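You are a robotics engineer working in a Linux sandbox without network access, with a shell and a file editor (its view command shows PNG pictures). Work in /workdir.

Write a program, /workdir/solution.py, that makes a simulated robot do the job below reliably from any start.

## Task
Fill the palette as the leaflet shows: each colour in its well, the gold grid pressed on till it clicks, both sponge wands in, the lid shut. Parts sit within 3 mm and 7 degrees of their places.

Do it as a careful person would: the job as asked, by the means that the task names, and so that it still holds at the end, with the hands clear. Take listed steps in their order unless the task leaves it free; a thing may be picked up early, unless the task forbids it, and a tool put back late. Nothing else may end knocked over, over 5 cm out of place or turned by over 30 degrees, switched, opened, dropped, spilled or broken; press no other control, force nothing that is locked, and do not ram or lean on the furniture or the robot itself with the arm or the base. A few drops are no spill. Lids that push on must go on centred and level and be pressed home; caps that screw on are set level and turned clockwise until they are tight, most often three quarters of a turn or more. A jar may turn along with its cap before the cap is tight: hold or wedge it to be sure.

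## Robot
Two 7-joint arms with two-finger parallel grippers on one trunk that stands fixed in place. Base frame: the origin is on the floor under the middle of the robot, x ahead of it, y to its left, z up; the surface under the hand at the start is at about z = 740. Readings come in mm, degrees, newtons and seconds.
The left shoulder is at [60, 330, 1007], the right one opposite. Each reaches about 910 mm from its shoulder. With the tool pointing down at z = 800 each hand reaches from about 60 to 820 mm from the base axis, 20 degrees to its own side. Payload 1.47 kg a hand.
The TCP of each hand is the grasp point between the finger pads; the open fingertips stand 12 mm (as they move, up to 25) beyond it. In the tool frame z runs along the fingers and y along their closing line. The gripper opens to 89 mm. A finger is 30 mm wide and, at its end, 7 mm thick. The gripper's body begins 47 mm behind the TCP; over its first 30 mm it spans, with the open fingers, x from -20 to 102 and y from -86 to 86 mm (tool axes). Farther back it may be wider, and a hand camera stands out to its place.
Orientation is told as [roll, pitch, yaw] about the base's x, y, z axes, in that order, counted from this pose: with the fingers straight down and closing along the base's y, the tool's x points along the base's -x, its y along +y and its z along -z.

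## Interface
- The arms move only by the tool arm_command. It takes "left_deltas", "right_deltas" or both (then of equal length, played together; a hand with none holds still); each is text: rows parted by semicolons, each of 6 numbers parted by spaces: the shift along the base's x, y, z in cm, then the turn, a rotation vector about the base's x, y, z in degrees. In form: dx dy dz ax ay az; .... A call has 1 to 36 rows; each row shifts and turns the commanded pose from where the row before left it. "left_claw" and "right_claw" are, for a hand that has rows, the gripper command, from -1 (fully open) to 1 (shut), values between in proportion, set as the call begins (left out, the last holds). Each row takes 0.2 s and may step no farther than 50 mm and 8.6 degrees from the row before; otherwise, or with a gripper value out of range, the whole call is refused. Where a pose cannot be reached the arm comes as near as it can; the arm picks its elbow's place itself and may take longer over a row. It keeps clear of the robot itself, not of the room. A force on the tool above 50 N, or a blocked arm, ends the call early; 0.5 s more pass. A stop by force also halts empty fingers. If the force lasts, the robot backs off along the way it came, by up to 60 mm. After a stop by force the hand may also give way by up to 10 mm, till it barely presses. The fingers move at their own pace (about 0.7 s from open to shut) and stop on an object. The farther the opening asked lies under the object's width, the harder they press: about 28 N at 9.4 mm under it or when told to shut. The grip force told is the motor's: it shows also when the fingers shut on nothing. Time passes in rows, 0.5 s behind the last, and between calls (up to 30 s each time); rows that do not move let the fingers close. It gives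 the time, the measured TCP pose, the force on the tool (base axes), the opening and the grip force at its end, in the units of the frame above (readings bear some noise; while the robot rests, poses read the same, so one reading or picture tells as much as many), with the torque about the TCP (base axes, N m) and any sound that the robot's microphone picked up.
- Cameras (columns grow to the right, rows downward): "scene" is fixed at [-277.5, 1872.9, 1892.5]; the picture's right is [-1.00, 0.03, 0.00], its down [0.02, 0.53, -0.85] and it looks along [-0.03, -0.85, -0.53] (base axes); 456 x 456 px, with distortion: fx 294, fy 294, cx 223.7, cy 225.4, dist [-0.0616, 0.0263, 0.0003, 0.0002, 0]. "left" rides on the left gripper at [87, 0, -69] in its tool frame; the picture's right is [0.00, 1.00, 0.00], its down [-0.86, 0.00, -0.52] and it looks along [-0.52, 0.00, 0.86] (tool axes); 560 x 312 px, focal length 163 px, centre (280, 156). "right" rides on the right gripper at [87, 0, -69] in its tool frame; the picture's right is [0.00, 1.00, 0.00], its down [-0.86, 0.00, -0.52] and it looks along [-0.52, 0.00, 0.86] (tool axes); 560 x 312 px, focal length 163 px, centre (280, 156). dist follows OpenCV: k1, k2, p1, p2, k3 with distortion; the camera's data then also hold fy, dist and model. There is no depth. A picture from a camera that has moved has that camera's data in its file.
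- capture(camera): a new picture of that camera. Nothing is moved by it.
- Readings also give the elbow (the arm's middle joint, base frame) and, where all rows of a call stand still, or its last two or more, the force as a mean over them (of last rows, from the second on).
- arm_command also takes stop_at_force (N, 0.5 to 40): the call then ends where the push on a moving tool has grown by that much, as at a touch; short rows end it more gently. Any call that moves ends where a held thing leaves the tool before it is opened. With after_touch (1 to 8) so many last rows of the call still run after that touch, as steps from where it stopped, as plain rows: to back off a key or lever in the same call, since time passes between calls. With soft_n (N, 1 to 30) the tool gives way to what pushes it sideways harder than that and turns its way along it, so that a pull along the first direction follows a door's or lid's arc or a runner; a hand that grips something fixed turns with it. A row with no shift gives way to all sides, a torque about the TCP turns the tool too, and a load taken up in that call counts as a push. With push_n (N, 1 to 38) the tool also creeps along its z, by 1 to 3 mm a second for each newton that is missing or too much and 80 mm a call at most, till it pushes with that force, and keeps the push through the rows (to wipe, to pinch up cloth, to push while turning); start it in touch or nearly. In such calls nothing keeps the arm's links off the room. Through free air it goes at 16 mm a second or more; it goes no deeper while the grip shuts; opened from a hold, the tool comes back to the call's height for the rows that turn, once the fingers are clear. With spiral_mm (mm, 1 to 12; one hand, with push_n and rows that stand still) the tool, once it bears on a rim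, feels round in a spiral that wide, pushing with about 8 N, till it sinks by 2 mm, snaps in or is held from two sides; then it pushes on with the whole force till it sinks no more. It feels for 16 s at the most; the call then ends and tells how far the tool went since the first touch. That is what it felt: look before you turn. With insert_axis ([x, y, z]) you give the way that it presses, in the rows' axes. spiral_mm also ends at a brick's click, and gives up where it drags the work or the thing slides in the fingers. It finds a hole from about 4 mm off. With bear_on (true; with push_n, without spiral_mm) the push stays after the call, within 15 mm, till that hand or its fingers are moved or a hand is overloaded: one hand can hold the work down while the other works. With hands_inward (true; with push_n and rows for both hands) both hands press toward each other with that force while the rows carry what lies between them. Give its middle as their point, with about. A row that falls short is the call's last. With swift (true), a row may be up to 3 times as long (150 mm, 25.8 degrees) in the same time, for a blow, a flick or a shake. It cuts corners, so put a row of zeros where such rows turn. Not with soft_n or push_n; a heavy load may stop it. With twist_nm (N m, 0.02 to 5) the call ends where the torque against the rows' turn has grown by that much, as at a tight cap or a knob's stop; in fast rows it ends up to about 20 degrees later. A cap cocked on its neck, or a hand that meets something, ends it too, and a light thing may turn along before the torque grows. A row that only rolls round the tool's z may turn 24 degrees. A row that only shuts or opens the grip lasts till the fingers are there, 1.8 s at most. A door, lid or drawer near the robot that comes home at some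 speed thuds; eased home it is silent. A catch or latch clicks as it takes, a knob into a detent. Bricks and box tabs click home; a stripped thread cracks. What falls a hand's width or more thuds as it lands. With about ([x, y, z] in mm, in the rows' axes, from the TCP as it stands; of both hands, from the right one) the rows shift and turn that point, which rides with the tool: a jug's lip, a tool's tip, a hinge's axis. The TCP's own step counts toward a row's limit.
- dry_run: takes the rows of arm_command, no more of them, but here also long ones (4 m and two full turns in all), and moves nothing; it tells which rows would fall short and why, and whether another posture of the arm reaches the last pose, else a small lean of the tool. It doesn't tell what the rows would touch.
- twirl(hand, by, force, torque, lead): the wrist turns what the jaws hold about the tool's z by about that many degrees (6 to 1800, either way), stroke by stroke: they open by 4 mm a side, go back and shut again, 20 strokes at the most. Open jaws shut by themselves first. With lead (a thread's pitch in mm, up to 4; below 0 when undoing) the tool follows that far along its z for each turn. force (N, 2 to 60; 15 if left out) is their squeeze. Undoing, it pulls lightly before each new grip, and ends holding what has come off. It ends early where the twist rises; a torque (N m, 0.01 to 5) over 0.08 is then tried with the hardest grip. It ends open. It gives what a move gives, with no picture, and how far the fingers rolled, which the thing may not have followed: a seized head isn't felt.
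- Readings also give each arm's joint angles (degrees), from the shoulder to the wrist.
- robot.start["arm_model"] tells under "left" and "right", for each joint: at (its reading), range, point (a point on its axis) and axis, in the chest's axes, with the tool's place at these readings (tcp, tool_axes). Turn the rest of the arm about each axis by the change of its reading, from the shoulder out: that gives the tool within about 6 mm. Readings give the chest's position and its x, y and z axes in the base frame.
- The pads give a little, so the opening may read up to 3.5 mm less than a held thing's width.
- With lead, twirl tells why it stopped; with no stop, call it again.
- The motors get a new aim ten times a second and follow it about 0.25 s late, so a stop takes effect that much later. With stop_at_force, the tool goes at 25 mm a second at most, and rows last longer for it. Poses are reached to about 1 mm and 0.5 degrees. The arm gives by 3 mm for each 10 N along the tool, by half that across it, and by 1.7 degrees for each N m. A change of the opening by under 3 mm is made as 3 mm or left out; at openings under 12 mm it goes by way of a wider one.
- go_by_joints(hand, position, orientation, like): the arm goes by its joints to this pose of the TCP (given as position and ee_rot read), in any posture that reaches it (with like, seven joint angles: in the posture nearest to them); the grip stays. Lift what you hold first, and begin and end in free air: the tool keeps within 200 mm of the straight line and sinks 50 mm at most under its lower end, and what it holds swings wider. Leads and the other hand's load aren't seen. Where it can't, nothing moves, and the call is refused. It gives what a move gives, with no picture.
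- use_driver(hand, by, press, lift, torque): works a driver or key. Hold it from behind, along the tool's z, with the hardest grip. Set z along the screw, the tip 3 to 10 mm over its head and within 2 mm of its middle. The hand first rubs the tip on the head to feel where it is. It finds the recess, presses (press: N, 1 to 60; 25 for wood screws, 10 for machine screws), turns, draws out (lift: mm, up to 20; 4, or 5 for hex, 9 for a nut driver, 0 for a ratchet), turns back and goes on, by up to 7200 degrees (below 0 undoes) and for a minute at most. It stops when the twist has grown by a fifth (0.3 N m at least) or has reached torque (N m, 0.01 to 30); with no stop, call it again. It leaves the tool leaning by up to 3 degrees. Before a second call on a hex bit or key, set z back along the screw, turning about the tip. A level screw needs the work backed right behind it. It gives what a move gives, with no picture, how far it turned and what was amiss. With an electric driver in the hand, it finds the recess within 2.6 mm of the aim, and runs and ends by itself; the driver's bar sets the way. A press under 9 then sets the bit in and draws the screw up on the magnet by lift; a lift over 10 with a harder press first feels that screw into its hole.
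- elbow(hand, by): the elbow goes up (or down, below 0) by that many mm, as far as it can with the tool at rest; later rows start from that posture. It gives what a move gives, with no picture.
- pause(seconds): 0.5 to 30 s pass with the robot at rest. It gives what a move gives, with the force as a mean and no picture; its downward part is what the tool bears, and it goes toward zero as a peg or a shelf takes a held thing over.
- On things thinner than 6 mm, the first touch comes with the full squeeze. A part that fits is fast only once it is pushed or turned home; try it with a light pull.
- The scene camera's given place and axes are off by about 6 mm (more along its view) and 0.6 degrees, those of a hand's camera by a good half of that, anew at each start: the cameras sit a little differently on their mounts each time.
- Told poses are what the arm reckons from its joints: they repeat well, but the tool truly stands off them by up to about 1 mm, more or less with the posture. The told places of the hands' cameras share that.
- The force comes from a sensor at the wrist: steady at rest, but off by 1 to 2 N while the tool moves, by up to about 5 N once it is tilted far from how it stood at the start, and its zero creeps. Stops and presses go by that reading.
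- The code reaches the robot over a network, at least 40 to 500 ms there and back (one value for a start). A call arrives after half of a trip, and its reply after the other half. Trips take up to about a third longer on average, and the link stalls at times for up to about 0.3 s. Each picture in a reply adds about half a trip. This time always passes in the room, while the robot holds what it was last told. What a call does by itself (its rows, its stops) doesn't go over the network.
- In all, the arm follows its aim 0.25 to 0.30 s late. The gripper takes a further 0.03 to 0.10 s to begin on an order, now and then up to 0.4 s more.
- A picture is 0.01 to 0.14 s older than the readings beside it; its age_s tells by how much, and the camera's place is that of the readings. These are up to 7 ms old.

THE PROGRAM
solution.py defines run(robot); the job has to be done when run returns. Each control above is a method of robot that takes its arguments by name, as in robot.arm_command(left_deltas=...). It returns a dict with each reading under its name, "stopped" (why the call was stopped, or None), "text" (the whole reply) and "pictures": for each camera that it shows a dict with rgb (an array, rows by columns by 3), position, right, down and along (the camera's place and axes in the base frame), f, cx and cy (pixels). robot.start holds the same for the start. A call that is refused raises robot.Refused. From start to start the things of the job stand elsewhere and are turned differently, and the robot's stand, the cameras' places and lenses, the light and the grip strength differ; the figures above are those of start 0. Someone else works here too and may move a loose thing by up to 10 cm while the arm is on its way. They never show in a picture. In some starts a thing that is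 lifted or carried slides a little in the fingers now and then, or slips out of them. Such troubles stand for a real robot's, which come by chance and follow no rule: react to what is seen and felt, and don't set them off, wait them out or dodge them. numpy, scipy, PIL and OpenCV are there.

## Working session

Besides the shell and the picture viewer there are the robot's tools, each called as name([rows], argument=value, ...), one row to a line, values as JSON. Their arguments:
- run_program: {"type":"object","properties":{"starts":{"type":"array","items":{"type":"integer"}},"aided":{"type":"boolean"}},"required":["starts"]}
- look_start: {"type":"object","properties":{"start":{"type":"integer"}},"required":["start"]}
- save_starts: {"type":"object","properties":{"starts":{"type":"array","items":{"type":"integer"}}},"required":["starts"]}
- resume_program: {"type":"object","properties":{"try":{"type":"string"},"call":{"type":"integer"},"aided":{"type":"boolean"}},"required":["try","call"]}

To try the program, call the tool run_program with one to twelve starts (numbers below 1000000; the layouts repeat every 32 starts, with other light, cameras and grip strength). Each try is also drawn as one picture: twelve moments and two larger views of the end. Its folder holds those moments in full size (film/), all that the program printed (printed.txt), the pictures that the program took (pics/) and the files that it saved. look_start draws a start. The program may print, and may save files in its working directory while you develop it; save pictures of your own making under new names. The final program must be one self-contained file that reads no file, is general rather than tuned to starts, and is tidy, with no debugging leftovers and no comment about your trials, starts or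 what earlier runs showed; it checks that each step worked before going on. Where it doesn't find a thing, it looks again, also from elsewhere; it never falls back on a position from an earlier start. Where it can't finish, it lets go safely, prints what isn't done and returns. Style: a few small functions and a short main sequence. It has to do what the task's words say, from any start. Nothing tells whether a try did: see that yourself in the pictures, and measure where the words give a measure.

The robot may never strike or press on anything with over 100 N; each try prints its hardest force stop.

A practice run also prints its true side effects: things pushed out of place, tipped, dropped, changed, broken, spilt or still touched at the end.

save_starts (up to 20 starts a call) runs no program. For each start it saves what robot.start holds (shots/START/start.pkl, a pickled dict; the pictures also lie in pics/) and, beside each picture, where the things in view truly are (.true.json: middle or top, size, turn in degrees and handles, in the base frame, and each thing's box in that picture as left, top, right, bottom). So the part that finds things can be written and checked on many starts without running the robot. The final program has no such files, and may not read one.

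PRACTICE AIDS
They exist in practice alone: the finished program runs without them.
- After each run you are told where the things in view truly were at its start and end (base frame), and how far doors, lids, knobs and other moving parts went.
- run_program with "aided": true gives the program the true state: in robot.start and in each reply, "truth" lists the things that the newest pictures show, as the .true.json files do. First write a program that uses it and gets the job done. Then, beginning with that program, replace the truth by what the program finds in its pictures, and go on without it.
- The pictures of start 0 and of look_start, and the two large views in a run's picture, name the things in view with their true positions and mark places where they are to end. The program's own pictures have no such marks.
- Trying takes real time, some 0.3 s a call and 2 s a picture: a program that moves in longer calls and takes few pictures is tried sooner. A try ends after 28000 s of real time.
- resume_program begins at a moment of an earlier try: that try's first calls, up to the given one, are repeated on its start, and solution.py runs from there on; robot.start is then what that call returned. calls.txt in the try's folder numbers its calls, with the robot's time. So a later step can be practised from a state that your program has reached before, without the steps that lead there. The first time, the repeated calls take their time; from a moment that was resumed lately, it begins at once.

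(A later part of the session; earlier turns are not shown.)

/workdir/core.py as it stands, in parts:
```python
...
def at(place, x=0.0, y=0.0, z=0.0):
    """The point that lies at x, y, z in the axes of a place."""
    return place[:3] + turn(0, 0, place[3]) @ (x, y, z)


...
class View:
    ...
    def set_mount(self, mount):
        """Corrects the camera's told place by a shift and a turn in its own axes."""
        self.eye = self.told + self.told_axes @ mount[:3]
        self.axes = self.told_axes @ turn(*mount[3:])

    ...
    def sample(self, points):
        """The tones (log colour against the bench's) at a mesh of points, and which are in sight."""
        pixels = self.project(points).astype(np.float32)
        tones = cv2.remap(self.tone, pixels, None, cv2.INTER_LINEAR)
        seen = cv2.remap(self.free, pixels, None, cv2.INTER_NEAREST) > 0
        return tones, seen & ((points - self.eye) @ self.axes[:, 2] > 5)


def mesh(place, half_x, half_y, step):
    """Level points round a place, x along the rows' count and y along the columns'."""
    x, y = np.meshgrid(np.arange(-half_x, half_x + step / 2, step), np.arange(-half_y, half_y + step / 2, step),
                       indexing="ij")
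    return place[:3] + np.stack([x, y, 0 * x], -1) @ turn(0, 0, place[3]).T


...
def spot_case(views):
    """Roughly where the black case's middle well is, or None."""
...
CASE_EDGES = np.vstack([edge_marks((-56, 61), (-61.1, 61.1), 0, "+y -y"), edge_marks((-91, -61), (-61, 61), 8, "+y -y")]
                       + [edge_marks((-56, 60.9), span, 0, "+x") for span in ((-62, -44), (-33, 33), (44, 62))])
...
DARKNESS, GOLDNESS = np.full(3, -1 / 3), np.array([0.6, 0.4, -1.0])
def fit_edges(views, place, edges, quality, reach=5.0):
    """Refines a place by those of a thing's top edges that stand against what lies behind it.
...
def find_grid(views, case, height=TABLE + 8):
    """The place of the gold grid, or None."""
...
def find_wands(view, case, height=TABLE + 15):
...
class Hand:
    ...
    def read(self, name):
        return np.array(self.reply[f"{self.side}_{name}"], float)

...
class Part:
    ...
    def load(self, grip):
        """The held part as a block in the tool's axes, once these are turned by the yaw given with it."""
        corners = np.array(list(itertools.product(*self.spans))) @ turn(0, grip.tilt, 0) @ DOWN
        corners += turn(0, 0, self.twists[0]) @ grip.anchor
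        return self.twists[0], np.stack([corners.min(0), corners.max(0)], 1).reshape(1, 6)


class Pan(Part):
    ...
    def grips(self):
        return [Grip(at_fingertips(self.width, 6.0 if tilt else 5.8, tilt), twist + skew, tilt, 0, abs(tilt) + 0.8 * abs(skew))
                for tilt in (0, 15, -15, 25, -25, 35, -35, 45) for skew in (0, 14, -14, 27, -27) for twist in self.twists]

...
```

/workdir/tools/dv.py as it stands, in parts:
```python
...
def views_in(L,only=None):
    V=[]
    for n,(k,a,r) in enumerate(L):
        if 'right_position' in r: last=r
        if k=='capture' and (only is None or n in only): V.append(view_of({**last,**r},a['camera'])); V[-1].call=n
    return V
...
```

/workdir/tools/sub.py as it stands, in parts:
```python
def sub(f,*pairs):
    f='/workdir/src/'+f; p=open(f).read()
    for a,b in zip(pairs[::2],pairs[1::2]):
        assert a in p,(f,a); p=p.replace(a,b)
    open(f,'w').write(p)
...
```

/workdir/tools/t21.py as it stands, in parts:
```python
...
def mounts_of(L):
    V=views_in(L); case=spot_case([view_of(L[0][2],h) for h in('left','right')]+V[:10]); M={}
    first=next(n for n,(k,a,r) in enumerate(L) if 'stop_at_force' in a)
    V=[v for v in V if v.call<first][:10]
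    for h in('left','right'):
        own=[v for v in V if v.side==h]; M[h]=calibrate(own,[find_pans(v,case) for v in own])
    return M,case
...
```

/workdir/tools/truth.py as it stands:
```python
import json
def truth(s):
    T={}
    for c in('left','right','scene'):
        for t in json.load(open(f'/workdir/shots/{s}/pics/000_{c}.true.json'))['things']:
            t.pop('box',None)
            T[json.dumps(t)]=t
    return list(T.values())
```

```bash
cd /workdir && cat src/p6*.py; ls tools; cat tools/devsol.py tools/dv.py tools/exp.py tools/spy.py tools/sub.py
```

```text
OVER_CASE = (0, 0, 90, 0)
STOPS = ([("left", stop) for stop in ((-110, 190, 200, 20), (20, 170, 220, 180), (-90, 180, 150, 100), (-20, 170, 120, 10))]
         + [("right", stop) for stop in ((-90, -20, 210, -260), (40, -100, 220, -180), (-110, -60, 170, -100),
                                         (-20, -190, 200, -20), (-130, 0, 110, -10, (0, 15)), OVER_CASE)])


def find_case(robot, hands):
    views = [hand.view_of(robot.start) for hand in hands.values()]
    right = hands["right"]
    for change in ((0, 70, 0, -30, 0, 0), (80, 0, 0, 30, 0, 0), (-120, 0, 0, 20, 0, 0), (0, 0, -40, -50, 0, 0)):
        case = spot_case(views)
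        if case is not None:
            return case
        right.follow([right.aim + change])
        views.append(right.look())
    raise Trouble("the palette is not to be found")


def tour(bench, stops):
    """Yields the hand and its view at each of the stops that it can get to."""
    for side, stop in stops:
        hand = bench.hands[side]
        try:
            bench.travel(hand, bench.pose(*stop))
        except Trouble as trouble:
            print(trouble)
        else:
            yield hand, hand.look()


def survey(bench):
    """Looks the bench over from all sides, calibrates the cameras and finds the things."""
    visits = list(tour(bench, STOPS))
    views = [view for _, view in visits]
    for hand in bench.hands.values():
        own = [view for owner, view in visits if owner is hand]
        hand.mount = calibrate(own, [find_pans(view, bench.case) for view in own])
    case = spot_case(views)
    case = None if case is None else fit_edges(views[-6:], case, CASE_EDGES, DARKNESS)
    if case is None:
        raise Trouble("the palette can't be measured")
    bench.case, bench.leaflet = case, find_leaflet(views, case)
    for part in bench.parts:
        bench.locate(part, views)
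    bench.rest = [wand.place for wand in bench.wands if wand.place is not None]


def look_for(bench, part):
    """Looks for a lost part from one stop after another, the nearest first."""
    views, near = [], bench.active.aim
    stops = sorted(STOPS, key=lambda stop: np.linalg.norm((bench.pose(*stop[1]) - near)[:4]) + 400 * (stop[0] != bench.active.side))
    for _, view in tour(bench, stops):
        views.append(view)
        if bench.locate(part, views) > 1:
            break
    if part.place is None:
        raise Trouble(f"the {part.name} is not to be found")


def sight(bench, hand, part, place, distance):
    """Looks where a part is that should be within a distance of a place. None if it is not there."""
    view = hand.look()
    bench.note_pans(view)
    for seen in bench.sightings(part, view, place[2]):
        if part.off_by(seen, place)[0] < distance:
            return np.array([*seen[:3], place[3] + wrap(seen[3] - place[3], part.symmetry)])
    return None


def reach_down(hand, part, grip, place):
    """Lowers the open fingers round a part. For a flat part, they feel what it lies on and take their depth from that."""
    low = grip.pose(hand.side, place)
    ground = low.copy()
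    if not isinstance(part, Wand):
        ground[2] -= gaps(low, hand_blocks(part.approach), FLOOR)[0] - (place[2] - PAN_HEIGHT - TABLE)
    hand.follow([grip.pose(hand.side, place, CLEARANCE)], stride=12.0)
    if hand.touch(ground - (0, 0, 0 if isinstance(part, Wand) else 5, 0, 0, 0), 4.0):
        if hand.pose()[2] > ground[2] + 3:
            raise Trouble(f"the fingers can't get down to the {part.name}")
        low[2] += hand.pose()[2] - ground[2]
    hand.settle(low)


def take(bench, part):
    """Picks a part up. Gives the hand that holds it, and the grip that seats it (None if there is none)."""
    for hand, grip, seat in bench.picks(part, part.place):
        hover = grip.pose(hand.side, part.place, HOVER)
        if bench.way(hand, hover, part.approach) is not None:
            break
    else:
        raise Trouble(f"there is no way to grip the {part.name}")
    bench.shunned.append((hand.side, hover))
    bench.travel(hand, hover, part.approach)
    place = sight(bench, hand, part, part.place, 7.0)
    if place is None or part.off_by(place, part.place)[1] > 10:
        raise Trouble(f"the {part.name} is not where it was")
    reach_down(hand, part, grip, place)
    if not part.fills(hand.grip(part.squeeze)):
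        raise Trouble(f"the fingers missed the {part.name}")
    anchor = (place[:3] - hand.read("position")) @ hand.tool()
    anchor[1] = grip.anchor[1]
    hand.load, part.place = (part, grip._replace(anchor=anchor)), None
    hand.follow([grip.pose(hand.side, place, HOVER)], stride=12.0)
    bench.shunned.pop()
    return hand, seat and seat._replace(anchor=anchor)


def release(hand, grip, place):
    """Lets the held part go at a place and draws the hand back."""
    part, hand.load = hand.load[0], None
    hand.grip(part.release)
    part.place = place
    hand.follow([hand.aim + grip.pose(hand.side, place, HOVER) - grip.pose(hand.side, place)], stride=12.0)


def lay_aside(bench, hand):
    """Lays the held part on a clear spot of the bench, from where it can be taken anew."""
    spot, grip = bench.free_spot(hand, *hand.load)
    bench.fly(hand, grip.pose(hand.side, spot, HOVER))
    hand.touch(grip.pose(hand.side, spot, -3.0))
    if hand.pose()[2] > grip.pose(hand.side, spot)[2] + 6:
        bench.rest.append(spot + (0, 0, 7, 0))
        raise Trouble("a spot on the bench is not clear")
    release(hand, grip, spot)


def lower_home(bench, hand, part, grip):
    """Lowers the held part into its home, and feels round for that if the part bears on something first."""
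    goal = part.goal(bench.case)
    hand.settle(grip.pose(hand.side, goal, CLEARANCE))
    low = grip.pose(hand.side, goal)
    hand.touch(make_pose([*low[:2], bench.case[2] + part.lowest + tip_of(part.width)], low[3]))
    for feels_left in (3, 2, 1, 0):
        if hand.pose()[2] < low[2] + part.seat_play:
            return
        if feels_left:
            hand.play([hand.aim] * 3, push_n=6.0, spiral_mm=4.0)
    raise Trouble(f"the {part.name} does not go in")


def seat(bench, hand, grip):
    """Carries the held part to its home, lets it go there and checks how it sits."""
    part = hand.load[0]
    bench.fly(hand, grip.pose(hand.side, part.goal(bench.case), HOVER))
    hand.follow([grip.pose(hand.side, part.goal(bench.case), CLEARANCE)], stride=12.0)
    view = hand.look()
    anchor = part.seen_held(view, grip.anchor)
    if anchor is None or not part.fills(hand.opening()):
        raise Trouble(f"the {part.name} has moved in the fingers")
    if part is not bench.grid:
        bench.remeasure([view])
    grip = grip._replace(anchor=anchor)
    lower_home(bench, hand, part, grip)
    release(hand, grip, part.goal(bench.case))
    hand.grip(part.approach)
    place = sight(bench, hand, part, part.place, 2.5)
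    if place is None or part.off_by(place, part.place)[1] > 5:
        raise Trouble(f"the {part.name} does not sit right")
    part.place, part.seated = place, True


def press(bench, x, height, force):
    """Presses the right hand's shut fingertips on what stands so high on the case's middle line."""
    hand = bench.hands["right"]
    low = bench.pose(x, 0, height + tip_of(0), 0)
    bench.travel(hand, low + (0, 0, HOVER, 0, 0, 0), 0.0)
    hand.follow([low + (0, 0, 8, 0, 0, 0)], stride=12.0)
    hand.touch(low - (0, 0, 4, 0, 0, 0))
    hand.play([hand.aim] * 16, push_n=force)
    hand.draw_back(HOVER)


def fit_grid(bench):
    """Lays the grid over the pans and presses on its middle bars till it clicks."""
    put_in(bench, bench.grid)
    for x, force in ((-19, 30.0), (19, 34.0), (-19, 38.0)):
        press(bench, x, 21.0, force)
        if "snap" in bench.hands["right"].sounds:
            return
    bench.grid.seated = False
    raise Trouble("the gold grid does not click in")


def lid_pose(bench, angle, behind, depth):
    """The right hand's pose with the lid's edge so deep between its fingers, and its middle so far behind the edge."""
    lean = turn(0, 0, bench.case[3]) @ (0, -20, 0)
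    offset = turn(*lean) @ turn(0, 0, bench.case[3]) @ (behind, 0, tip_of(24) - depth)
    return for_arm("right", make_pose(lid_edge(bench.case, angle) + offset, bench.case[3] - 90, lean))


def astride(bench, angle, push=0, depth=12.0):
    """The pose astride the standing lid: clear of it (push 0), drawing it on (-1) or pushing it back (1)."""
    slant = 12 * np.tan(np.radians(max(angle - 70, 0)))
    return lid_pose(bench, angle, {0: -slant / 2, -1: -10, 1: 10 - slant}[push], depth)


def over_lid(bench):
    """Takes the right hand over the lid's edge and measures how far the lid stands open."""
    hand = bench.hands["right"]
    for _ in range(2):
        bench.travel(hand, astride(bench, bench.lid, 0, -30.0), 24.0)
        angle = lid_angle(hand.look(), bench.case)
        if angle is not None and abs(angle - bench.lid) < 3:
            return hand
        bench.lid = angle or LID_OPEN + LID_UPRIGHT - bench.lid
    raise Trouble("the lid is not where it should be")


def swing_lid(bench, angle):
    """Sets the open lid upright, to get at what lies behind it, or leans it back again."""
    if abs(bench.lid - angle) < 5:
        return
    hand, push = over_lid(bench), np.sign(angle - bench.lid)
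    end = min(angle, LID_OPEN - 1)
    poses = [astride(bench, bench.lid), *(astride(bench, step, push) for step in np.linspace(bench.lid, end, 5)),
             astride(bench, end), astride(bench, end, 0, -30.0)]
    hand.prepare(poses)
    bench.lid = end
    hand.follow(poses, stride=6.0)
    over_lid(bench)


def shut_lid(bench):
    """Draws the lid on till it tips, eases it down on the front finger and lets it click shut."""
    hand = bench.hands["right"]
    if bench.lid:
        over_lid(bench)
        drawing = [astride(bench, bench.lid), *(astride(bench, step, -1) for step in np.linspace(bench.lid, 75, 5)),
                   lid_pose(bench, 65, 10, 12), lid_pose(bench, 55, 10, 12)]
        easing = [lid_pose(bench, angle, 21, depth + 1.4)
                  for angle, depth in ((55, 12), (45, 12), (35, 12), (25, 11), (15, 9), (10, 7), (5, 5), (2, 3), (0, 0))]
        hand.prepare(drawing + easing)
        hand.follow(drawing, stride=8.0)
        hand.sounds, bench.lid = "", 0.0
        hand.follow(easing, 45.0, 5.0)
        hand.follow([easing[-1] - (8, 0, 0, 0, 0, 0)], stride=2.0)
        hand.follow([hand.aim + (0, 0, 50, 0, 0, 0)])
    if "click" not in hand.sounds:
        press(bench, -80, 23.5, 12.0)
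    if "click" not in hand.sounds:
        raise Trouble("the lid does not click shut")


def advance(bench, part):
    """Does the next thing that brings a part nearer to its home."""
    if part.place is None:
        look_for(bench, part)
        part.seated = part.at_home(bench.case)
        return
    hidden = [other for other in bench.parts if not other.seated and other.place is not None and bench.hidden(other)]
    swing_lid(bench, LID_UPRIGHT if hidden else LID_OPEN)
    bench.wanted = hidden[0] if hidden else part
    if bench.wanted is bench.grid:
        bench.remeasure([view for _, view in tour(bench, [("right", OVER_CASE)])])
    hand, grip = take(bench, bench.wanted)
    if hidden or grip is None:
        lay_aside(bench, hand)
    else:
        seat(bench, hand, grip)
    bench.wanted = None


def put_in(bench, part):
    for _ in range(10):
        if part.seated:
            return
        advance(bench, part)
    raise Trouble(f"the {part.name} does not get to its home")


def recover(bench):
    """After a trouble, gets the hand clear and empty. A part that it does not hold has to be looked for."""
    hand, part = bench.active, bench.wanted
    if part is not None and not (hand.load and part.fills(hand.grip(part.squeeze))):
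        hand.load, part.place = None, None
        hand.grip(max(hand.opening() + 4, part.release))
    hand.draw_back(np.clip(HOVER - hand.room(hand.aim, bench.all_things())[0], 1, HOVER))
    if hand.load:
        lay_aside(bench, hand)
    bench.wanted = None


def persist(bench, step, *arguments):
    """Does a step, and after a trouble recovers and tries it anew."""
    for attempt in range(7):
        try:
            if attempt:
                recover(bench)
            return step(bench, *arguments)
        except Trouble as trouble:
            print(trouble)
            if "not to be found" in str(trouble):
                break
    raise Trouble("a step failed again and again")


def give_up(bench):
    """Puts down what a hand still holds, takes the hand away and tells what is left to do."""
    for step in (recover, Bench.clear):
        try:
            step(bench)
        except Trouble as trouble:
            print(trouble)
    left = [part.name for part in bench.parts if not part.seated]
    print("Not done:", *(f"the {name} is not in," for name in left), "the lid is not shut.")


def run(robot):
    hands = {side: Hand(robot, side) for side in SHOULDERS}
    try:
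        bench = Bench(hands, find_case(robot, hands))
    except Trouble as trouble:
        print("Nothing is done:", trouble)
        return
    try:
        survey(bench)
        for pan in bench.pans:
            persist(bench, put_in, pan)
        persist(bench, fit_grid)
        for wand in bench.wands:
            persist(bench, put_in, wand)
        persist(bench, shut_lid)
    except Trouble as trouble:
        print(trouble)
        give_up(bench)
    else:
        bench.clear()
__pycache__
cal0.py
crop.py
devsol.py
dv.py
exp.py
geo.py
lay.py
m1.py
mont.py
mounts.pkl
plan0.py
rec.py
show.py
spy.py
sub.py
t1.py
t10.py
t11.py
t12.py
t13.py
t14.py
t15.py
t16.py
t17.py
t18.py
t2.py
t20.py
t21.py
t22.py
t23.py
t24.py
t25.py
t26.py
t27.py
t3.py
t4.py
t5.py
t6.py
t7.py
t8.py
t9.py
tr.sh
tru.py
truth.py
import sys,time; sys.path[:0]=['/workdir','/workdir/tools']
import core, numpy as np
from rec import Rec
import spy
def run(robot):
    robot=Rec(robot); spy.install(core,robot)
    core.run(robot)
import sys,pickle,glob,os; sys.path[:0]=['/workdir','/workdir/tools']
import numpy as np,cv2
def build():
    s='\n\n'.join(open(f).read().rstrip('\n')+'\n' for f in sorted(glob.glob('/workdir/src/p*.py')))
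    open('/workdir/core.py','w').write(s)
build()
from core import *
from truth import truth
def pkl_view(f,mount=np.zeros(6)):
    p=pickle.load(open(f,'rb')); v=View(p,p['tcp'],p['R'],p['w'],np.array(mount,float)); v.truth=p.get('truth'); return v
def start_views(s):
    d=pickle.load(open(f'/workdir/shots/{s}/start.pkl','rb'))
    return [View(d['pictures'][h],np.array(d[h+'_position']),Rotation.from_euler('xyz',d[h+'_ee_rot'],degrees=True).as_matrix()@DOWN,d[h+'_grip_width']) for h in('left','right')]
def sheet(out,ims,cols,sc=1,labels=None):
    h=max(i.shape[0] for i in ims);w=max(i.shape[1] for i in ims);o=[]
    for k,i in enumerate(ims):
        i=np.clip(i,0,255).astype(np.uint8)
        if i.ndim==2:i=np.dstack([i]*3)
        b=np.zeros((h,w,3),np.uint8);b[:i.shape[0],:i.shape[1]]=i
        b=cv2.resize(b,None,fx=sc,fy=sc,interpolation=cv2.INTER_CUBIC if sc>=1 else cv2.INTER_AREA)
        if labels: cv2.putText(b,str(labels[k]),(3,14),0,.5,(255,255,0),1)
        o.append(b)
    while len(o)%cols:o.append(o[0]*0)
    cv2.imwrite(out,np.vstack([np.hstack(o[i:i+cols]) for i in range(0,len(o),cols)])[...,::-1])
def case_true(s):
    for t in truth(s%32):
        c=t['centre']
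        if t['name']=='palette case': return np.array([c[0]+13.5,c[1]])
    for t in truth(s%32):
        c=t['centre']
        if t['name']=='palette lid': return np.array([c[0]-109+13.5,c[1]])
        if t['name']=='balm stick': return np.array([c[0]+176+13.5,c[1]-370])
from rec import load
ORDER='cream yellow orange pink red brown green blue purple'.split()
TOURLOGS=[f'/workdir/runs/014_start{s}/log.pkl' for s in(4,7,15,17,25,26,29)]+[f'/workdir/runs/016_start{s}/log.pkl' for s in(0,8,11,21,28,47)]
def view_of(r,h,mount=np.zeros(6)):
    v=View(r['pictures'][h],np.array(r[h+'_position']),Rotation.from_euler('xyz',r[h+'_ee_rot'],degrees=True).as_matrix()@DOWN,r[h+'_grip_width'],mount); v.side=h; v.truth=r.get('truth'); return v
def views_in(L,only=None):
    V=[]
    for n,(k,a,r) in enumerate(L):
        if 'right_position' in r: last=r
        if k=='capture' and (only is None or n in only): V.append(view_of({**last,**r},a['camera'])); V[-1].call=n
    return V
def tour(f):
    L=load(f); V=views_in(L)
    T={}
    for k,a,r in L:
        for t in r.get('truth',[]):
            n=t['name'].split()[0] if 'pan' in t['name'] else t['name']
            if n=='sponge wand':
                n='wand0' if 'wand0' not in T or np.allclose(T['wand0']['centre'],t['centre'],atol=3) else 'wand1'
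            T.setdefault(n,t)
    return V,T,L[0][2]
import sys,time; sys.path[:0]=['/workdir','/workdir/tools']
import core, numpy as np
from core import *
from rec import Rec
import spy
np.set_printoptions(precision=1,suppress=True)
class Go(BaseException): pass
def resume(robot,run,upto,fn):
    """replays the program's first calls, then hands the bench to fn"""
    robot=Rec(robot,replay=run,upto=upto); spy.install(core,robot); B=[]
    init=Bench.__init__
    def i2(s,*a): init(s,*a); B.append(s)
    Bench.__init__=i2
    play=Hand.play; look=Hand.look
    def guard(f):
        def g(s,*a,**k):
            if robot.n>=upto: Hand.play=play; Hand.look=look; raise Go
            return f(s,*a,**k)
        return g
    Hand.play=guard(play); Hand.look=guard(look)
    try: core.run(robot)
    except Go: fn(B[0],robot)
def tru(r,name): return [(t['centre'],t['yaw'],t.get('tilt')) for t in r.get('truth',[]) if t['name'].startswith(name)]
"""dev: notes in trace.txt on entering the steps, and truth comparisons"""
import numpy as np,time,builtins
def install(core,robot):
    t=robot.t
    def note(*a): print('#',*a,file=t,flush=True)
    def pr(*a): builtins.print(f'[{robot.n}]',*a); note('PRINT',*a)
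    core.print=pr
    def fmt(x):
        if isinstance(x,np.ndarray): return str(x.round(1).tolist())
        if isinstance(x,core.Grip): return f'G({fmt(x.anchor)},{x.twist},{x.tilt},{x.roll})'
        if isinstance(x,core.Part): return f'{x.name}@{fmt(x.place)}'
        if isinstance(x,core.Hand): return x.side
        if isinstance(x,(tuple,list)): return '('+','.join(map(fmt,x))+')'
        if isinstance(x,(core.Bench,core.View)): return '.'
        if isinstance(x,float): return f'{x:.2f}'
        return str(x)
    def wrapf(owner,name,extra=None):
        f=getattr(owner,name)
        def g(*a,**k):
            note('>',name,*map(fmt,a)); t0=time.process_time()
            r=f(*a,**k); note('<',name,fmt(r),extra(*a) if extra else '',f'cpu {time.process_time()-t0:.1f}'); return r
        setattr(owner,name,g)
    for n in 'look_for sight take release lay_aside lower_home seat press over_lid shut_lid recover lid_angle'.split(): wrapf(core,n)
    wrapf(core,'survey',lambda b:fmt([b.case,b.leaflet,*b.parts]))
    wrapf(core.Bench,'remeasure',lambda b,*a:fmt(b.case))
    for c in(core.Pan,core.Grid,core.Wand): wrapf(c,'seen_held')
def sub(f,*pairs):
    f='/workdir/src/'+f; p=open(f).read()
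    for a,b in zip(pairs[::2],pairs[1::2]):
        assert a in p,(f,a); p=p.replace(a,b)
    open(f,'w').write(p)
def cut(f,start,end,new):
    f='/workdir/src/'+f; p=open(f).read(); a=p.index(start); b=p.index(end,a) if end else len(p)
    open(f,'w').write(p[:a]+new+p[b:])
```

```bash
cd /workdir && cat tools/plan0.py tools/rec.py tools/tr.sh tools/tru.py tools/crop.py tools/t26.py tools/t21.py; ls runs | tail -60
```

```text
from dv import *
import time
class Fake:
    def __init__(s,st): s.start=st
def bench_for(s):
    st=pickle.load(open(f'/workdir/shots/{s}/start.pkl','rb')); r=Fake(st)
    H={h:Hand(r,h) for h in('left','right')}
    b=Bench(H,np.array([*case_true(s),752,0.])); T=truth(s); w=[]
    for t in T:
        c=t['centre']
        for p in b.pans:
            if t['name'].startswith(p.name.split()[0]+' col'): p.place=np.array([c[0],c[1],748,t['yaw']],float)
        if t['name']=='gold grid': b.grid.place=np.array([c[0],c[1],748,t['yaw']],float)
        if t['name']=='sponge wand': w.append(np.array([*c,t['yaw']+90],float))
    for a,p in zip(b.wands,w): a.place=p
    b.rest=w; b.leaflet[0]=max(b.case[0]+214,max(p.place[0] for p in b.pans if p.place is not None)+45)
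    for h in H.values():
        spot=np.array([340,480 if h.side=='left' else b.case[1]-260,1020]); h.aim=make_pose(spot,middle_yaw(h.side,spot)+(-100 if h.side=='left' else 100))
    return b
if __name__=='__main__':
  for s in map(int,sys.argv[1:]) if sys.argv[1:] else range(32):
    b=bench_for(s); out=[]; t0=time.time(); b.active=b.hands['right']
    hid=[p for p in b.pans if p.place is not None and b.hidden(p)]
    for n,p in enumerate(hid+b.parts):
        if p.place is None: continue
        b.lid=LID_UPRIGHT if n<len(hid) else 111
        for k in range(1 if n<len(hid) else 2):
            for h,g,seat in b.picks(p,p.place):
                if b.way(h,g.pose(h.side,p.place,HOVER),p.approach) is not None: break
            else: out.append(f'NONE {p.name} {in_local(b.case,p.place)[:2].round()}'); break
            if n<len(hid): seat=None; out.append('*')
            b.active=h; h.aim=g.pose(h.side,p.place,HOVER); h.load=p.load(g); h.reply={**h.reply,h.side+'_grip_width':p.width}
            gp=gaps(g.pose(h.side,p.place),hand_blocks(p.approach),b.tall_things())[0]
            tag=h.side[0].upper()+(f'[{p.name[:3]} {in_local(b.case,p.place)[:2].round().astype(int)} t{g.tilt} r{g.roll} s{wrap(g.twist-p.twists[0],90):.0f} g{gp:.0f}{"" if seat else " relay"}]' if g.cost or not seat else '')
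            goal=p.goal(b.case)
            if not seat:
                try: goal,put=b.free_spot(h,p,g)
                except Trouble as e: out.append(tag+str(e)); h.load=None; break
            else: put=seat
            p.place=None
            if b.way(h,put.pose(h.side,goal,HOVER)) is None: tag+='NOWAY'
            h.aim=put.pose(h.side,goal,HOVER); h.load=None; p.place=goal; out.append(tag)
            if seat: p.seated=True; break
    print(s,''.join(out),round(time.time()-t0),flush=True)
"""dev proxy: logs every call, pickles replies for offline replay; can replay the first calls of a log"""
import pickle,time,numpy as np
class Rec:
    def __init__(s,robot,name='log.pkl',replay=None,upto=0):
        s._r=robot; s.Refused=robot.Refused; s.f=open(name,'wb'); s.n=0; s.t=open('trace.txt','w')
        s.old=load(f'/workdir/runs/{replay}/log.pkl')[:upto+1] if replay else []
        s.start=s.old[0][2] if replay else robot.start; s.upto=upto; s.last=None
        pickle.dump(('start',{},s.start),s.f)
    def __getattr__(s,k):
        def call(**a):
            if s.n<s.upto:
                k0,a0,r=s.old[s.n+1]
                assert k0==k,(s.n+1,k0,k)
            else: r=getattr(s._r,k)(**a)
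            s.n+=1; s.last=r
            pickle.dump((k,a,r),s.f); s.f.flush()
            h=a.get('hand') or a.get('camera') or ('left' if 'left_deltas' in a else 'right')
            if h+'_position' in r:
                n=len(a.get(h+'_deltas','').split(';'))
                o=' '.join(f"{x.replace('stop_at_force','saf').split('_')[-1]}={round(y,2)}" for x,y in a.items() if isinstance(y,(int,float)))
                c=lambda v:str(v).replace(' ','')
                print(s.n,k[:3],h[0],n,o,r['clock'],c(r[h+'_position']),c(r[h+'_ee_rot']),'F'+c(r[h+'_contact_force']),'w',r[h+'_grip_width'],(r['stopped'] or '').replace('stopped in row','STOP')[:70],r.get('heard',''),'| J'+c([round(v) for v in r[h+'_joint angles']]),file=s.t,flush=True)
            else: print(s.n,k,h,r.get('text','')[:200].replace('\n',' '),file=s.t,flush=True)
            return r
        return call
def load(f):
    out=[]
    with open(f,'rb') as h:
        while True:
            try: out.append(pickle.load(h))
            except (EOFError,pickle.UnpicklingError): return out
#!/bin/bash
# tr.sh run from to [width]
awk -v a=$2 -v b=$3 '$1 ~ /^[0-9]+$/ {n=$1} n>=a && n<=b {print}' /workdir/runs/$1/trace.txt | sed 's/ cpu .*//; s/| J.*//' | grep -v "^# > sight\|capture\|^# < [a-z_]* None *$" | cut -c1-${4:-170}
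import sys; sys.path[:0]=['/workdir/tools']
from rec import load
L=load(f'/workdir/runs/{sys.argv[1]}/log.pkl'); last=None
for n,(k,a,r) in enumerate(L):
    for t in r.get('truth',[]):
        if t['name'].startswith(sys.argv[2]):
            d=(t['centre'],t.get('yaw'),t.get('tilt'),t.get('now'))
            if d!=last and (len(sys.argv)<4 or int(sys.argv[3])<=n<=int(sys.argv[4])): print(n,*[x for x in d if x is not None],end=' | ')
            last=d
print()
from dv import *
# crop.py run x y z half calls...
L=load(f'/workdir/runs/{sys.argv[1]}/log.pkl'); P=np.array(list(map(float,sys.argv[2:5]))); h=int(sys.argv[5]); C=list(map(int,sys.argv[6:]))
ims=[];lab=[]
for v in views_in(L):
    if C[0]<=v.call<=C[1] if len(C)==2 else v.call in C:
        c=v.project(P).astype(int)
        if 0<c[0]<560 and 0<c[1]<312:
            im=np.pad(v.rgb,((h,h),(h,h),(0,0)))[c[1]:c[1]+2*h,c[0]:c[0]+2*h]; ims.append(im*150/v.bench_colour().mean());lab.append(v.call)
sheet('/workdir/view/a.png',ims,min(len(ims),5),110/h,lab)
from dv import *
from t21 import mounts_of
np.set_printoptions(precision=2,suppress=True,linewidth=200)
def backness(views, points):
    total,count=0,1e-9
    for view in views:
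        tones, seen = view.sample(points)
        weight = seen / np.linalg.norm(points - view.eye, axis=-1) ** 4 * 1e10
        grey = np.clip(tones.mean(-1) - np.ptp(tones,axis=-1), -0.5, 0.25)
        total,count=total+weight*grey,count+weight
    return np.float32(total/count)
def score(light):
    best=[]
    for yaw in range(0,90,6):
        x,y,_=np.moveaxis(mesh(np.array([0,0,0,-yaw]),24,24,1),-1,0)
        bands=[(abs(a-s*16)<1.6)&(abs(b)<12) for a,b in((x,y),(y,x)) for s in(-1,1)]
        rims=[(abs(a-s*9.5)<3.1)&(abs(b)<12) for a,b in((x,y),(y,x)) for s in(-1,1)]
        f=lambda k:cv2.filter2D(light,-1,np.float32(k/k.sum()))
        inner=np.min([f(k) for k in rims],0)
        steps=np.array([inner-f(k) for k in bands])
        best.append(np.minimum(steps.min(0)+steps.mean(0),inner+0.25+0.3))
    return np.array(best)
ims=[]
for run,a,b,P in(('020_start2',181,205,(619,-178)),('020_start22',50,76,(560,-331))):
    L=load(f'/workdir/runs/{run}/log.pkl'); M,case=mounts_of(L)
    V=[v for v in views_in(L) if a<=v.call<=b][:10]
    for v in V: v.set_mount(M[v.side])
    print([t for t in V[3].truth if np.linalg.norm(np.array(t['centre'][:2])-P)<10], [ (n,r['right_position']) for n,(k,_,r) in enumerate(L) if r.get('stopped') and 'left the tool' in r['stopped']])
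    for z in(748,756):
        pts=mesh(np.array([P[0]-30,P[1]+20,z,0]),130,130,1)
        light=backness(V,pts); S=score(light); s=S.max(0)
        ims+=[(light+0.5)*340,np.clip(s,0,1)*700]
        for k in range(4):
            i=np.unravel_index(s.argmax(),s.shape); print(run,z,pts[i],S[:,i[0],i[1]].argmax()*6,s[i].round(3),light[i].round(2)); s=s.copy(); s[max(i[0]-15,0):i[0]+15,max(i[1]-15,0):i[1]+15]=-1
sheet('view/a.png',ims,4,1.4)
from dv import *
import re
np.set_printoptions(precision=1,suppress=True,linewidth=200)
def mounts_of(L):
    V=views_in(L); case=spot_case([view_of(L[0][2],h) for h in('left','right')]+V[:10]); M={}
    first=next(n for n,(k,a,r) in enumerate(L) if 'stop_at_force' in a)
    V=[v for v in V if v.call<first][:10]
    for h in('left','right'):
        own=[v for v in V if v.side==h]; M[h]=calibrate(own,[find_pans(v,case) for v in own])
    return M,case
if __name__=='__main__':
  for run in sys.argv[1:]:
    L=load(f'/workdir/runs/{run}/log.pkl'); M,case=mounts_of(L)
    T=open(f'/workdir/runs/{run}/trace.txt').read().split('\n')
    out={'left':[], 'right':[]}
    V={v.call:v for v in views_in(L)}
    for i,l in enumerate(T):
        m=re.match(r'# > seen_held (\w+) (pan|wand)@None . (\[.*\])',l)
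        if m:
            n=int(T[i-1].split()[0]); v=V[n]; v.set_mount(M[v.side]); a=np.array(eval(m[3]))
            tr=[t for t in v.truth if t['name'].startswith(m[1]+' col' if m[2]=='pan' else 'sponge')]
            if not tr: continue
            t=min(tr,key=lambda t:np.linalg.norm(t['centre']-v.tcp)); c=(np.array(t['centre'])+(0,0,4 if m[2]=='pan' else 0)-v.tcp)@v.tool
            s=colour_ends(v, v.tcp + v.tool @ (a + (13, 0, 0)), v.tool[:, 0], 8) if m[2]=='pan' else colour_ends(v, v.tcp + v.tool @ (a + (28, 0, -2.5)), v.tool[:, 0], 1.5)
            out[v.side].append(f"{m[1][:2]} {s if s is None else round(s,1)}({c[0]-a[0]:.1f},{c[2]-a[2]:.1f})")
    for h in out: print(run,h,M[h],' '.join(out[h]))
002_start1
004_start0
005_start0
006_start6
007_start8
008_start8
009_start1
010_start1
011_start1
012_start1
013_start1
014_start0
014_start11
014_start15
014_start17
014_start21
014_start25
014_start26
014_start28
014_start29
014_start4
014_start7
014_start8
015_start7
016_start0
016_start11
016_start21
016_start28
016_start47
016_start8
017_start1
018_start1
019_start1
020_start0
020_start2
020_start22
020_start27
021_start22
022_start2
022_start22
022_start4
022_start8
023_start101
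023_start105
023_start106
023_start113
023_start116
023_start117
023_start120
023_start122
023_start124
023_start125
023_start127
023_start99
```

```bash
cd /workdir && cp core.py /workdir/core_v1.py && cp -r src src_v1 && python - <<'E'
import sys; sys.path[:0]=['tools']
from sub import *
sub('p4_parts.py',"abs(tilt) + 0.8 * abs(skew))\n                for tilt in (0, 15, -15, 25, -25, 35, -35, 45) for skew in (0, 14, -14, 27, -27)","abs(tilt) + 2 * abs(skew))\n                for tilt in (0, 15, -15, 25, -25, 35, -35, 45) for skew in (0, 12, -12)")
s=open('tools/plan0.py').read().replace('h.load=p.load(g)','h.load=(p,g)'); open('tools/plan0.py','w').write(s)
E
(timeout 550 python tools/plan0.py $(seq 0 2 30) > /tmp/pa.txt &  timeout 550 python tools/plan0.py $(seq 1 2 31) > /tmp/pb.txt; wait); sort -n /tmp/pa.txt /tmp/pb.txt
```

```text
0 *R[pur [142 -40] t15 r0 s0 g8 relay]RRRRRL[bro [ 72 114] t25 r0 s0 g25 relay]RRRRLRR 4
1 RRRRRRRLLLRR 1
2 RRRRRRRRR[pur [  98 -111] t-25 r0 s0 g21 relay]RLRR 1
3 RRRRRRR[gre [  84 -118] t-25 r0 s0 g20 relay]RRRRRR 2
4 *R[pur [192  15] t25 r0 s0 g9 relay]RRRRRRRLRLRR 2
5 RRRRRRRLLLRR 1
6 *R[ora [132 -41] t0 r0 s0 g14 relay]RRRRRRRRRRRR 3
7 *R[cre [150   9] t0 r0 s0 g18 relay]RRRRRRRRRRRR 4
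8 *R[bro [140  -7] t0 r0 s0 g11 relay]RRRRRRRRR[pur [-176  312] t45 r0 s0 g3 relay]RRRR 2
9 R[cre [-142   72] t0 r0 s-12 g169]RRRL[red [ 80 118] t0 r0 s12 g5]RRRRLRR 1
10 RRRRRRRRLLRR 1
11 *R[ora [132   1] t0 r0 s0 g15 relay]RRRRRLLLL[pur [-110  309] t0 r0 s-12 g11]LRR 2
12 RRRR[pin [-128   -9] t-15 r0 s0 g83 relay]RRRRRR[pur [  20 -127] t0 r0 s-12 g17]RRR 2
13 *R[blu [140  -4] t0 r0 s0 g5 relay]RRRRRRRRRLRR 3
14 RRRR[pin [-90 312] t35 r0 s12 g3 relay]RRRRRR[pur [ -2 311] t35 r0 s0 g3 relay]RRRR 2
15 *R[cre [186  -1] t0 r0 s0 g15 relay]RLLLLLLRR 1
16 *R[red [140 -15] t0 r0 s0 g8 relay]RRRRRRRRRRRR 3
17 *R[cre [134  -4] t0 r0 s0 g10 relay]*R[pur [168  51] t15 r0 s0 g8 relay]RRRL[pin [-64 312] t0 r0 s-12 g6]RRRRRRRR 4
18 *R[red [170  -1] t0 r0 s12 g4 relay]RRRRRRRRRLRR 2
19 R[cre [ 100 -122] t0 r0 s12 g5]RRRRRRLLLRR 3
20 *R[gre [188   8] t25 r0 s0 g19 relay]L[cre [-36 295] t0 r0 s-12 g6]RRRRL[bro [ 82 319] t35 r0 s0 g5 relay]RRRRLRR 2
21 *R[ora [176 -50] t0 r0 s0 g7 relay]*R[pur [122 -13] t0 r0 s0 g7 relay]RRRRRL[bro [144 116] t0 r0 s-12 g7]LRRLRR 3
22 RRRRRRRRLLR[inn [ 106 -115] t0 r12 s0 g9]R 2
23 RRRRRL[bro [ 78 113] t-25 r0 s0 g27 relay]RR[gre [ 140 -136] t15 r0 s0 g20 relay]RRRRRR 2
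24 *L[cre [152  86] t0 r0 s0 g19 relay]LLR[ora [128 -87] t-25 r0 s0 g13 relay]RRRRRLL[pur [-96 309] t45 r0 s0 g3 relay]LLL[inn [ -86 -202] t0 r12 s0 g111]R 2
25 *R[cre [158 -59] t0 r0 s0 g12 relay]RRRRRRRLLLRR 2
26 *R[red [158 -18] t-35 r0 s12 g8 relay]RRRRRRLLLLRR[out [ 140 -216] t0 r12 s0 g45] 6
27 *R[blu [138  53] t0 r0 s0 g19 relay]RRRRRRRRRLRR 5
28 RRRRRR[bro [-72 312] t25 r0 s0 g3 relay]RRLRRRR 1
29 *R[bro [140 -30] t0 r0 s0 g8 relay]*L[gre [196 104] t25 r0 s0 g11 relay]LR[yel [ 114 -119] t-15 r0 s0 g16 relay]RRRRRRRRLRR 2
30 *R[blu [124 -22] t0 r0 s0 g12 relay]RRR[ora [ 182 -135] t0 r0 s12 g12]RRRRRR[pur [-88 289] t0 r0 s-12 g8]LRR 2
31 R[cre [-180  312] t45 r0 s-12 g6 relay]RRRLRRRRRLRR 1
```

```bash
cd /workdir && for r in runs/02*; do echo "$r: $(cat $r/printed.txt | cut -c1-90 | tr '\n' '|' | cut -c1-420)"; done
```

```text
runs/020_start0: [53] the cream pan is not where it was|[194] the fingers missed the blue pan|[210] the fingers missed the blue pan|
runs/020_start2: [180] the right hand was stopped on its way|[205] the purple pan is not to be found|[227] the purple pan is not to be found|[250] the purple pan is not to be found|[272] the purple pan is not to be found|[294] the purple pan is not to be found|[316] the purple pan is not to be found|Traceback (most recent call last):|  File "<frozen runpy>", line 203, in _run_module_as_main|  File "<frozen runpy>", line 88, in _run_c
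runs/020_start22: [49] the right hand was stopped on its way|[76] the yellow pan is not to be found|[98] the yellow pan is not to be found|[124] the yellow pan is not to be found|[146] the yellow pan is not to be found|[170] the yellow pan is not to be found|[192] the yellow pan is not to be found|Traceback (most recent call last):|  File "<frozen runpy>", line 203, in _run_module_as_main|  File "<frozen runpy>", line 88, in _run_code
runs/020_start27: [203] the fingers missed the gold grid|
runs/021_start22: touch [ 542.1 -346.7  763.7] [-0.3  0.   0.6] 44.0 0.2  6 (right hand): the force on the t|lean [ 542.3 -346.7  763.7] [-0.4  0.   2.7] 44.0 0.6  [([542.0, -348.0, 744.0], 134.0, 0)|depth 7.3 [ 541.3 -347.8  765.4] [ 0.   0.  -0.1] 28.1 27.4  [([542.0, -348.0, 744.0], 134|depth 6.8 [ 541.  -346.6  766.3] [0.  0.  0.2] 28.1 27.8  [([542.0, -347.0, 744.0], 134.0,|depth 5.6 [ 541.8 -347.1  767.4] [-0.2  0.   0. ] 28.1 2
runs/022_start2: [49] the yellow pan is not where it was|[249] the left hand was stopped in row 7 (left hand): the held thing left the tool|
runs/022_start22: [58] the right hand was stopped in row 5 (right hand): the held thing left the tool|
runs/022_start4: [142] the right hand was stopped in row 18 (right hand): the held thing left the tool|[220] the blue pan has moved in the fingers|
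runs/022_start8: [107] the right hand was stopped in row 7 (right hand): the held thing left the tool|[220] the right hand was stopped in row 3 (right hand): the held thing left the tool|[279] the right hand was stopped in row 4 (right hand): the held thing left the tool|
runs/023_start101: 
runs/023_start105: [120] the red pan has moved in the fingers|
runs/023_start106: 
runs/023_start113: 
runs/023_start116: [41] the right hand was stopped in row 12 (right hand): the held thing left the tool|[60] the fingers missed the cream pan|[208] the brown pan has moved in the fingers|[250] there is no way to grip the green pan|[256] there is no way to grip the green pan|[264] there is no way to grip the green pan|[270] there is no way to grip the green pan|[278] there is no way to grip the green pan|[284] there is no way to grip th
runs/023_start117: [36] the orange pan is not where it was|[217] the brown pan has moved in the fingers|[248] the left hand fell short of a pose|[349] the gold grid does not sit right|[374] there is no way to grip the gold grid|[403] there is no way to grip the gold grid|[432] there is no way to grip the gold grid|[462] there is no way to grip the gold grid|[492] there is no way to grip the gold grid|[523] there is no way to grip the g
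runs/023_start120: [44] the left hand was stopped in row 4 (left hand): the held thing left the tool|[66] the left hand was stopped in row 7 (left hand): the held thing left the tool|
runs/023_start122: [34] the red pan is not where it was|
runs/023_start124: [264] the inner wand has moved in the fingers|[266] no free spot for the inner wand|[268] no free spot for the inner wand|[270] no free spot for the inner wand|[272] no free spot for the inner wand|[274] no free spot for the inner wand|[276] no free spot for the inner wand|[276] a step failed again and again|[278] no free spot for the inner wand|[279] Not done: the inner wand is not in, the outer wand is not in, the 
runs/023_start125: [284] the left hand was stopped in row 7 (left hand): the held thing left the tool|
runs/023_start127: [125] the red pan is not where it was|
runs/023_start99: 
```

```bash
cd /workdir && cat > tools/drops.py <<'E'
import sys,glob; sys.path[:0]=['/workdir/tools']
from rec import load
import numpy as np,re
for run in sorted(glob.glob('/workdir/runs/'+sys.argv[1])):
    try: L=load(run+'/log.pkl')
    except FileNotFoundError: continue
    T=open(run+'/trace.txt').read().split('\n')
    for n,(k,a,r) in enumerate(L):
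        if r.get('stopped') and 'left the tool' in r['stopped']:
            h='left' if 'left_deltas' in a else 'right'
            i=next(i for i,l in enumerate(T) if l.startswith(f'{n} '))
            name=next(re.match(r'# > take \. (.*)@',l)[1] for l in T[i::-1] if l.startswith('# > take'))
            key={'pan':name.split()[0]+' col','grid':'gold grid','wand':'sponge'}[name.split()[1]]
            p=np.array(r[h+'_position']); out=None
            for k2,a2,r2 in L[n+1:n+40]:
                c=[t for t in r2.get('truth',[]) if t['name'].startswith(key)]
                if c:
                    t=min(c,key=lambda t:np.linalg.norm(np.array(t['centre'])-p)); out=(t['centre'],t.get('yaw'),t.get('tilt'),t.get('size')); break
            print(run[-12:],n,name,'hand',p.round(),'->',out)
E
python tools/drops.py '0[12]*'
```

```text
s/017_start1 396 gold grid hand [ 588. -120.  793.] -> ([587.0, -120.0, 756.0], 90.0, 0, [122.0, 122.0, 8.0])
s/020_start2 180 purple pan hand [ 595. -134.  809.] -> ([619.0, -178.0, 744.0], -178.0, 180, [28.0, 28.0, 8.0])
/020_start22 49 yellow pan hand [ 542. -347.  804.] -> ([560.0, -331.0, 744.0], 134.0, 180, [28.0, 28.0, 8.0])
/020_start27 203 gold grid hand [592. 173. 772.] -> ([615.0, 187.0, 744.0], -103.0, 0, [122.0, 122.0, 8.0])
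s/022_start2 249 gold grid hand [616.  71. 813.] -> ([639.0, 87.0, 744.0], 0.0, 0, [122.0, 122.0, 8.0])
/022_start22 58 yellow pan hand [ 554. -236.  805.] -> ([550.0, -293.0, 744.0], 143.0, 0, [28.0, 28.0, 8.0])
s/022_start4 142 red pan hand [ 583. -127.  808.] -> ([578.0, -157.0, 755.0], 150.0, 0, [28.0, 28.0, 8.0])
s/022_start8 107 orange pan hand [ 542. -155.  806.] -> ([528.0, -175.0, 744.0], -141.0, 0, [28.0, 28.0, 8.0])
s/022_start8 220 green pan hand [ 536. -206.  804.] -> ([550.0, -262.0, 744.0], 47.0, 0, [28.0, 28.0, 8.0])
s/022_start8 279 purple pan hand [359. 236. 804.] -> ([360.0, 233.0, 744.0], 3.0, 0, [28.0, 28.0, 8.0])
023_start116 41 green pan hand [695.  65. 880.] -> ([710.0, 62.0, 752.0], -153.0, 0, [28.0, 28.0, 8.0])
023_start120 44 cream pan hand [687.  14. 801.] -> ([689.0, 15.0, 744.0], -27.0, 0, [28.0, 28.0, 8.0])
023_start120 66 cream pan hand [605.  62. 802.] -> ([634.0, 45.0, 744.0], 17.0, 0, [28.0, 28.0, 8.0])
023_start125 284 gold grid hand [553.  45. 813.] -> ([561.0, 124.0, 744.0], -77.0, 0, [122.0, 122.0, 8.0])
```

```bash
cd /workdir && cat > tools/t28.py <<'E'
from dv import *
from t21 import mounts_of
np.set_printoptions(precision=2,suppress=True,linewidth=200)
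for run,a,b,P in(('020_start2',181,205,(619,-178,748)),('020_start22',50,76,(560,-331,748)),('023_start116',235,250,(710,62,756))):
    L=load(f'/workdir/runs/{run}/log.pkl'); M,case=mounts_of(L)
    V=[v for v in views_in(L) if a<=v.call<=b][:10]
    for v in V:
        v.set_mount(M[v.side]); t,s=v.sample(mesh(np.array([*P,0.]),5,5,1))
        if s.all(): print(run,v.call,np.median(t.reshape(-1,3),0),round(np.linalg.norm(v.eye-P)))
# tones of other things
for run in ('023_start101','023_start106','023_start113','023_start99','023_start120'):
    L=load(f'/workdir/runs/{run}/log.pkl'); M,case=mounts_of(L); V=views_in(L)[:10]
    for v in V: v.set_mount(M[v.side])
    case=fit_edges(V[-6:],spot_case(V),CASE_EDGES,DARKNESS); g=find_grid(V,case); w=[x for v in V for x in find_wands(v,case)][0]
    for name,p in dict(case=at(case,19,19),well=at(case,0,0,-4),nest=at(case,-20,78,-6),block=at(case,-20,66,0),tray=at(case,-77,54,8),gold=at(g,19,19),sponge=at(w,36,0,2),handle=at(w,0,0,1)).items():
        out=[]
        for v in sorted(V,key=lambda v:np.linalg.norm(v.eye-p))[:3]:
            t,s=v.sample(mesh(np.array([*p,0.]),1,1,1))
            if s.all(): out.append(np.median(t.reshape(-1,3),0))
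        print(run[-3:],name,*out)
E
python tools/t28.py
```

```text
020_start2 185 [-0.1  -0.13 -0.13] 199
020_start2 189 [-0.01 -0.04 -0.04] 276
020_start2 191 [0.13 0.11 0.11] 277
020_start2 193 [0.21 0.19 0.2 ] 315
020_start2 195 [ 0.   -0.02 -0.02] 277
020_start2 199 [-0.06 -0.08 -0.08] 333
020_start2 203 [-0.06 -0.08 -0.08] 414
020_start2 205 [-0.03 -0.06 -0.06] 418
020_start22 54 [-0.05 -0.07 -0.08] 311
020_start22 56 [ 0.01 -0.01 -0.02] 344
020_start22 58 [-0.05 -0.06 -0.06] 391
020_start22 60 [-0.05 -0.08 -0.08] 321
020_start22 76 [-0.07 -0.09 -0.09] 521
023_start116 235 [-0.76 -0.15 -0.65] 318
023_start116 241 [-0.69 -0.08 -0.59] 485
023_start116 243 [-0.11 -0.14 -0.59] 400
023_start116 245 [-0.77 -0.16 -0.66] 446
023_start116 250 [-0.76 -0.16 -0.67] 288
101 case [-1.13 -1.16 -1.13] [-1.06 -1.08 -1.08]
101 well [-1.12 -1.14 -1.15] [-1.09 -1.12 -1.11]
101 nest [-0.2  -0.17 -0.12] [-0.64 -0.62 -0.58] [-0.55 -0.53 -0.49]
101 block [-0.15 -0.12 -0.09] [-0.43 -0.42 -0.38] [-0.38 -0.38 -0.35]
101 tray [-0.7  -0.71 -0.7 ] [-1.14 -1.17 -1.16] [-1.3  -1.34 -1.3 ]
101 gold [ 0.09 -0.15 -0.78] [ 0.5   0.41 -0.05] [ 0.09 -0.14 -0.79]
101 sponge [0.4  0.38 0.36] [0.18 0.15 0.12]
101 handle [ 0.09 -0.46 -0.24] [ 0.05 -0.64 -0.35]
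106 case [-1.11 -1.15 -1.15] [-0.99 -0.99 -0.97]
106 well [-1.18 -1.19 -1.18] [-1.06 -1.07 -1.06]
106 nest [-0.21 -0.19 -0.14] [-0.58 -0.56 -0.52] [-0.52 -0.51 -0.48]
106 block [-0.17 -0.14 -0.11] [-0.4  -0.38 -0.35] [-0.41 -0.4  -0.36]
106 tray [-0.57 -0.57 -0.56] [-1.09 -1.11 -1.1 ] [-1.24 -1.27 -1.24]
106 gold [ 0.34  0.12 -0.48] [ 0.05 -0.18 -0.76] [ 0.07 -0.17 -0.82]
106 sponge [0.32 0.29 0.27] [ 0.04  0.02 -0.01] [0.41 0.4  0.38]
106 handle [ 0.18 -0.44 -0.19] [ 0.08 -0.4  -0.22] [-0.11 -0.78 -0.52]
113 case [-1.04 -1.09 -1.07] [-1.13 -1.17 -1.17]
113 well [-1.1  -1.12 -1.09] [-1.14 -1.15 -1.12]
113 nest [-0.1  -0.07 -0.03] [-0.58 -0.56 -0.52] [-0.56 -0.54 -0.51]
113 block [-0.05 -0.03 -0.  ] [-0.38 -0.37 -0.34] [-0.44 -0.42 -0.38]
113 tray [-0.43 -0.44 -0.43] [-1.1  -1.09 -1.08] [-1.23 -1.26 -1.24]
113 gold [ 0.13 -0.09 -0.72] [ 0.13 -0.09 -0.71] [ 0.2  -0.02 -0.6 ]
113 sponge [0.26 0.23 0.21] [0.32 0.3  0.27]
113 handle [ 0.19 -0.55 -0.23] [ 0.17 -0.46 -0.19] [-0.04 -0.71 -0.43]
t99 case [-1.22 -1.24 -1.23] [-1.03 -1.06 -1.02]
t99 well [-1.15 -1.17 -1.17] [-1.09 -1.12 -1.1 ]
t99 nest [-0.2  -0.18 -0.15] [-0.69 -0.69 -0.64] [-0.53 -0.51 -0.48]
t99 block [-0.16 -0.15 -0.11] [-0.52 -0.51 -0.48] [-0.41 -0.4  -0.38]
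t99 tray [-0.51 -0.52 -0.52] [-1.2  -1.23 -1.2 ] [-1.3  -1.31 -1.31]
t99 gold [ 0.09 -0.15 -0.78] [ 0.17 -0.05 -0.69] [ 0.02 -0.2  -0.8 ]
t99 sponge [0.21 0.19 0.17] [0.23 0.21 0.18] [0.2  0.18 0.15]
t99 handle [ 0.11 -0.5  -0.25] [ 0.03 -0.5  -0.32] [-0.05 -0.68 -0.44]
120 case [-1.1  -1.12 -1.11] [-1.11 -1.14 -1.13]
120 well [-1.12 -1.14 -1.13] [-1.1  -1.12 -1.09]
120 nest [-0.19 -0.16 -0.12] [-0.58 -0.56 -0.53] [-0.5  -0.49 -0.44]
120 block [-0.13 -0.1  -0.07] [-0.42 -0.42 -0.39] [-0.39 -0.38 -0.34]
120 tray [-0.6  -0.61 -0.6 ] [-1.16 -1.18 -1.16] [-1.24 -1.27 -1.24]
120 gold [ 0.11 -0.12 -0.76] [ 0.2  -0.02 -0.64] [0.47 0.46 0.29]
120 sponge [0.22 0.2  0.17] [0.41 0.38 0.37]
120 handle [ 0.23 -0.35 -0.11] [ 0.1  -0.59 -0.3 ]
```

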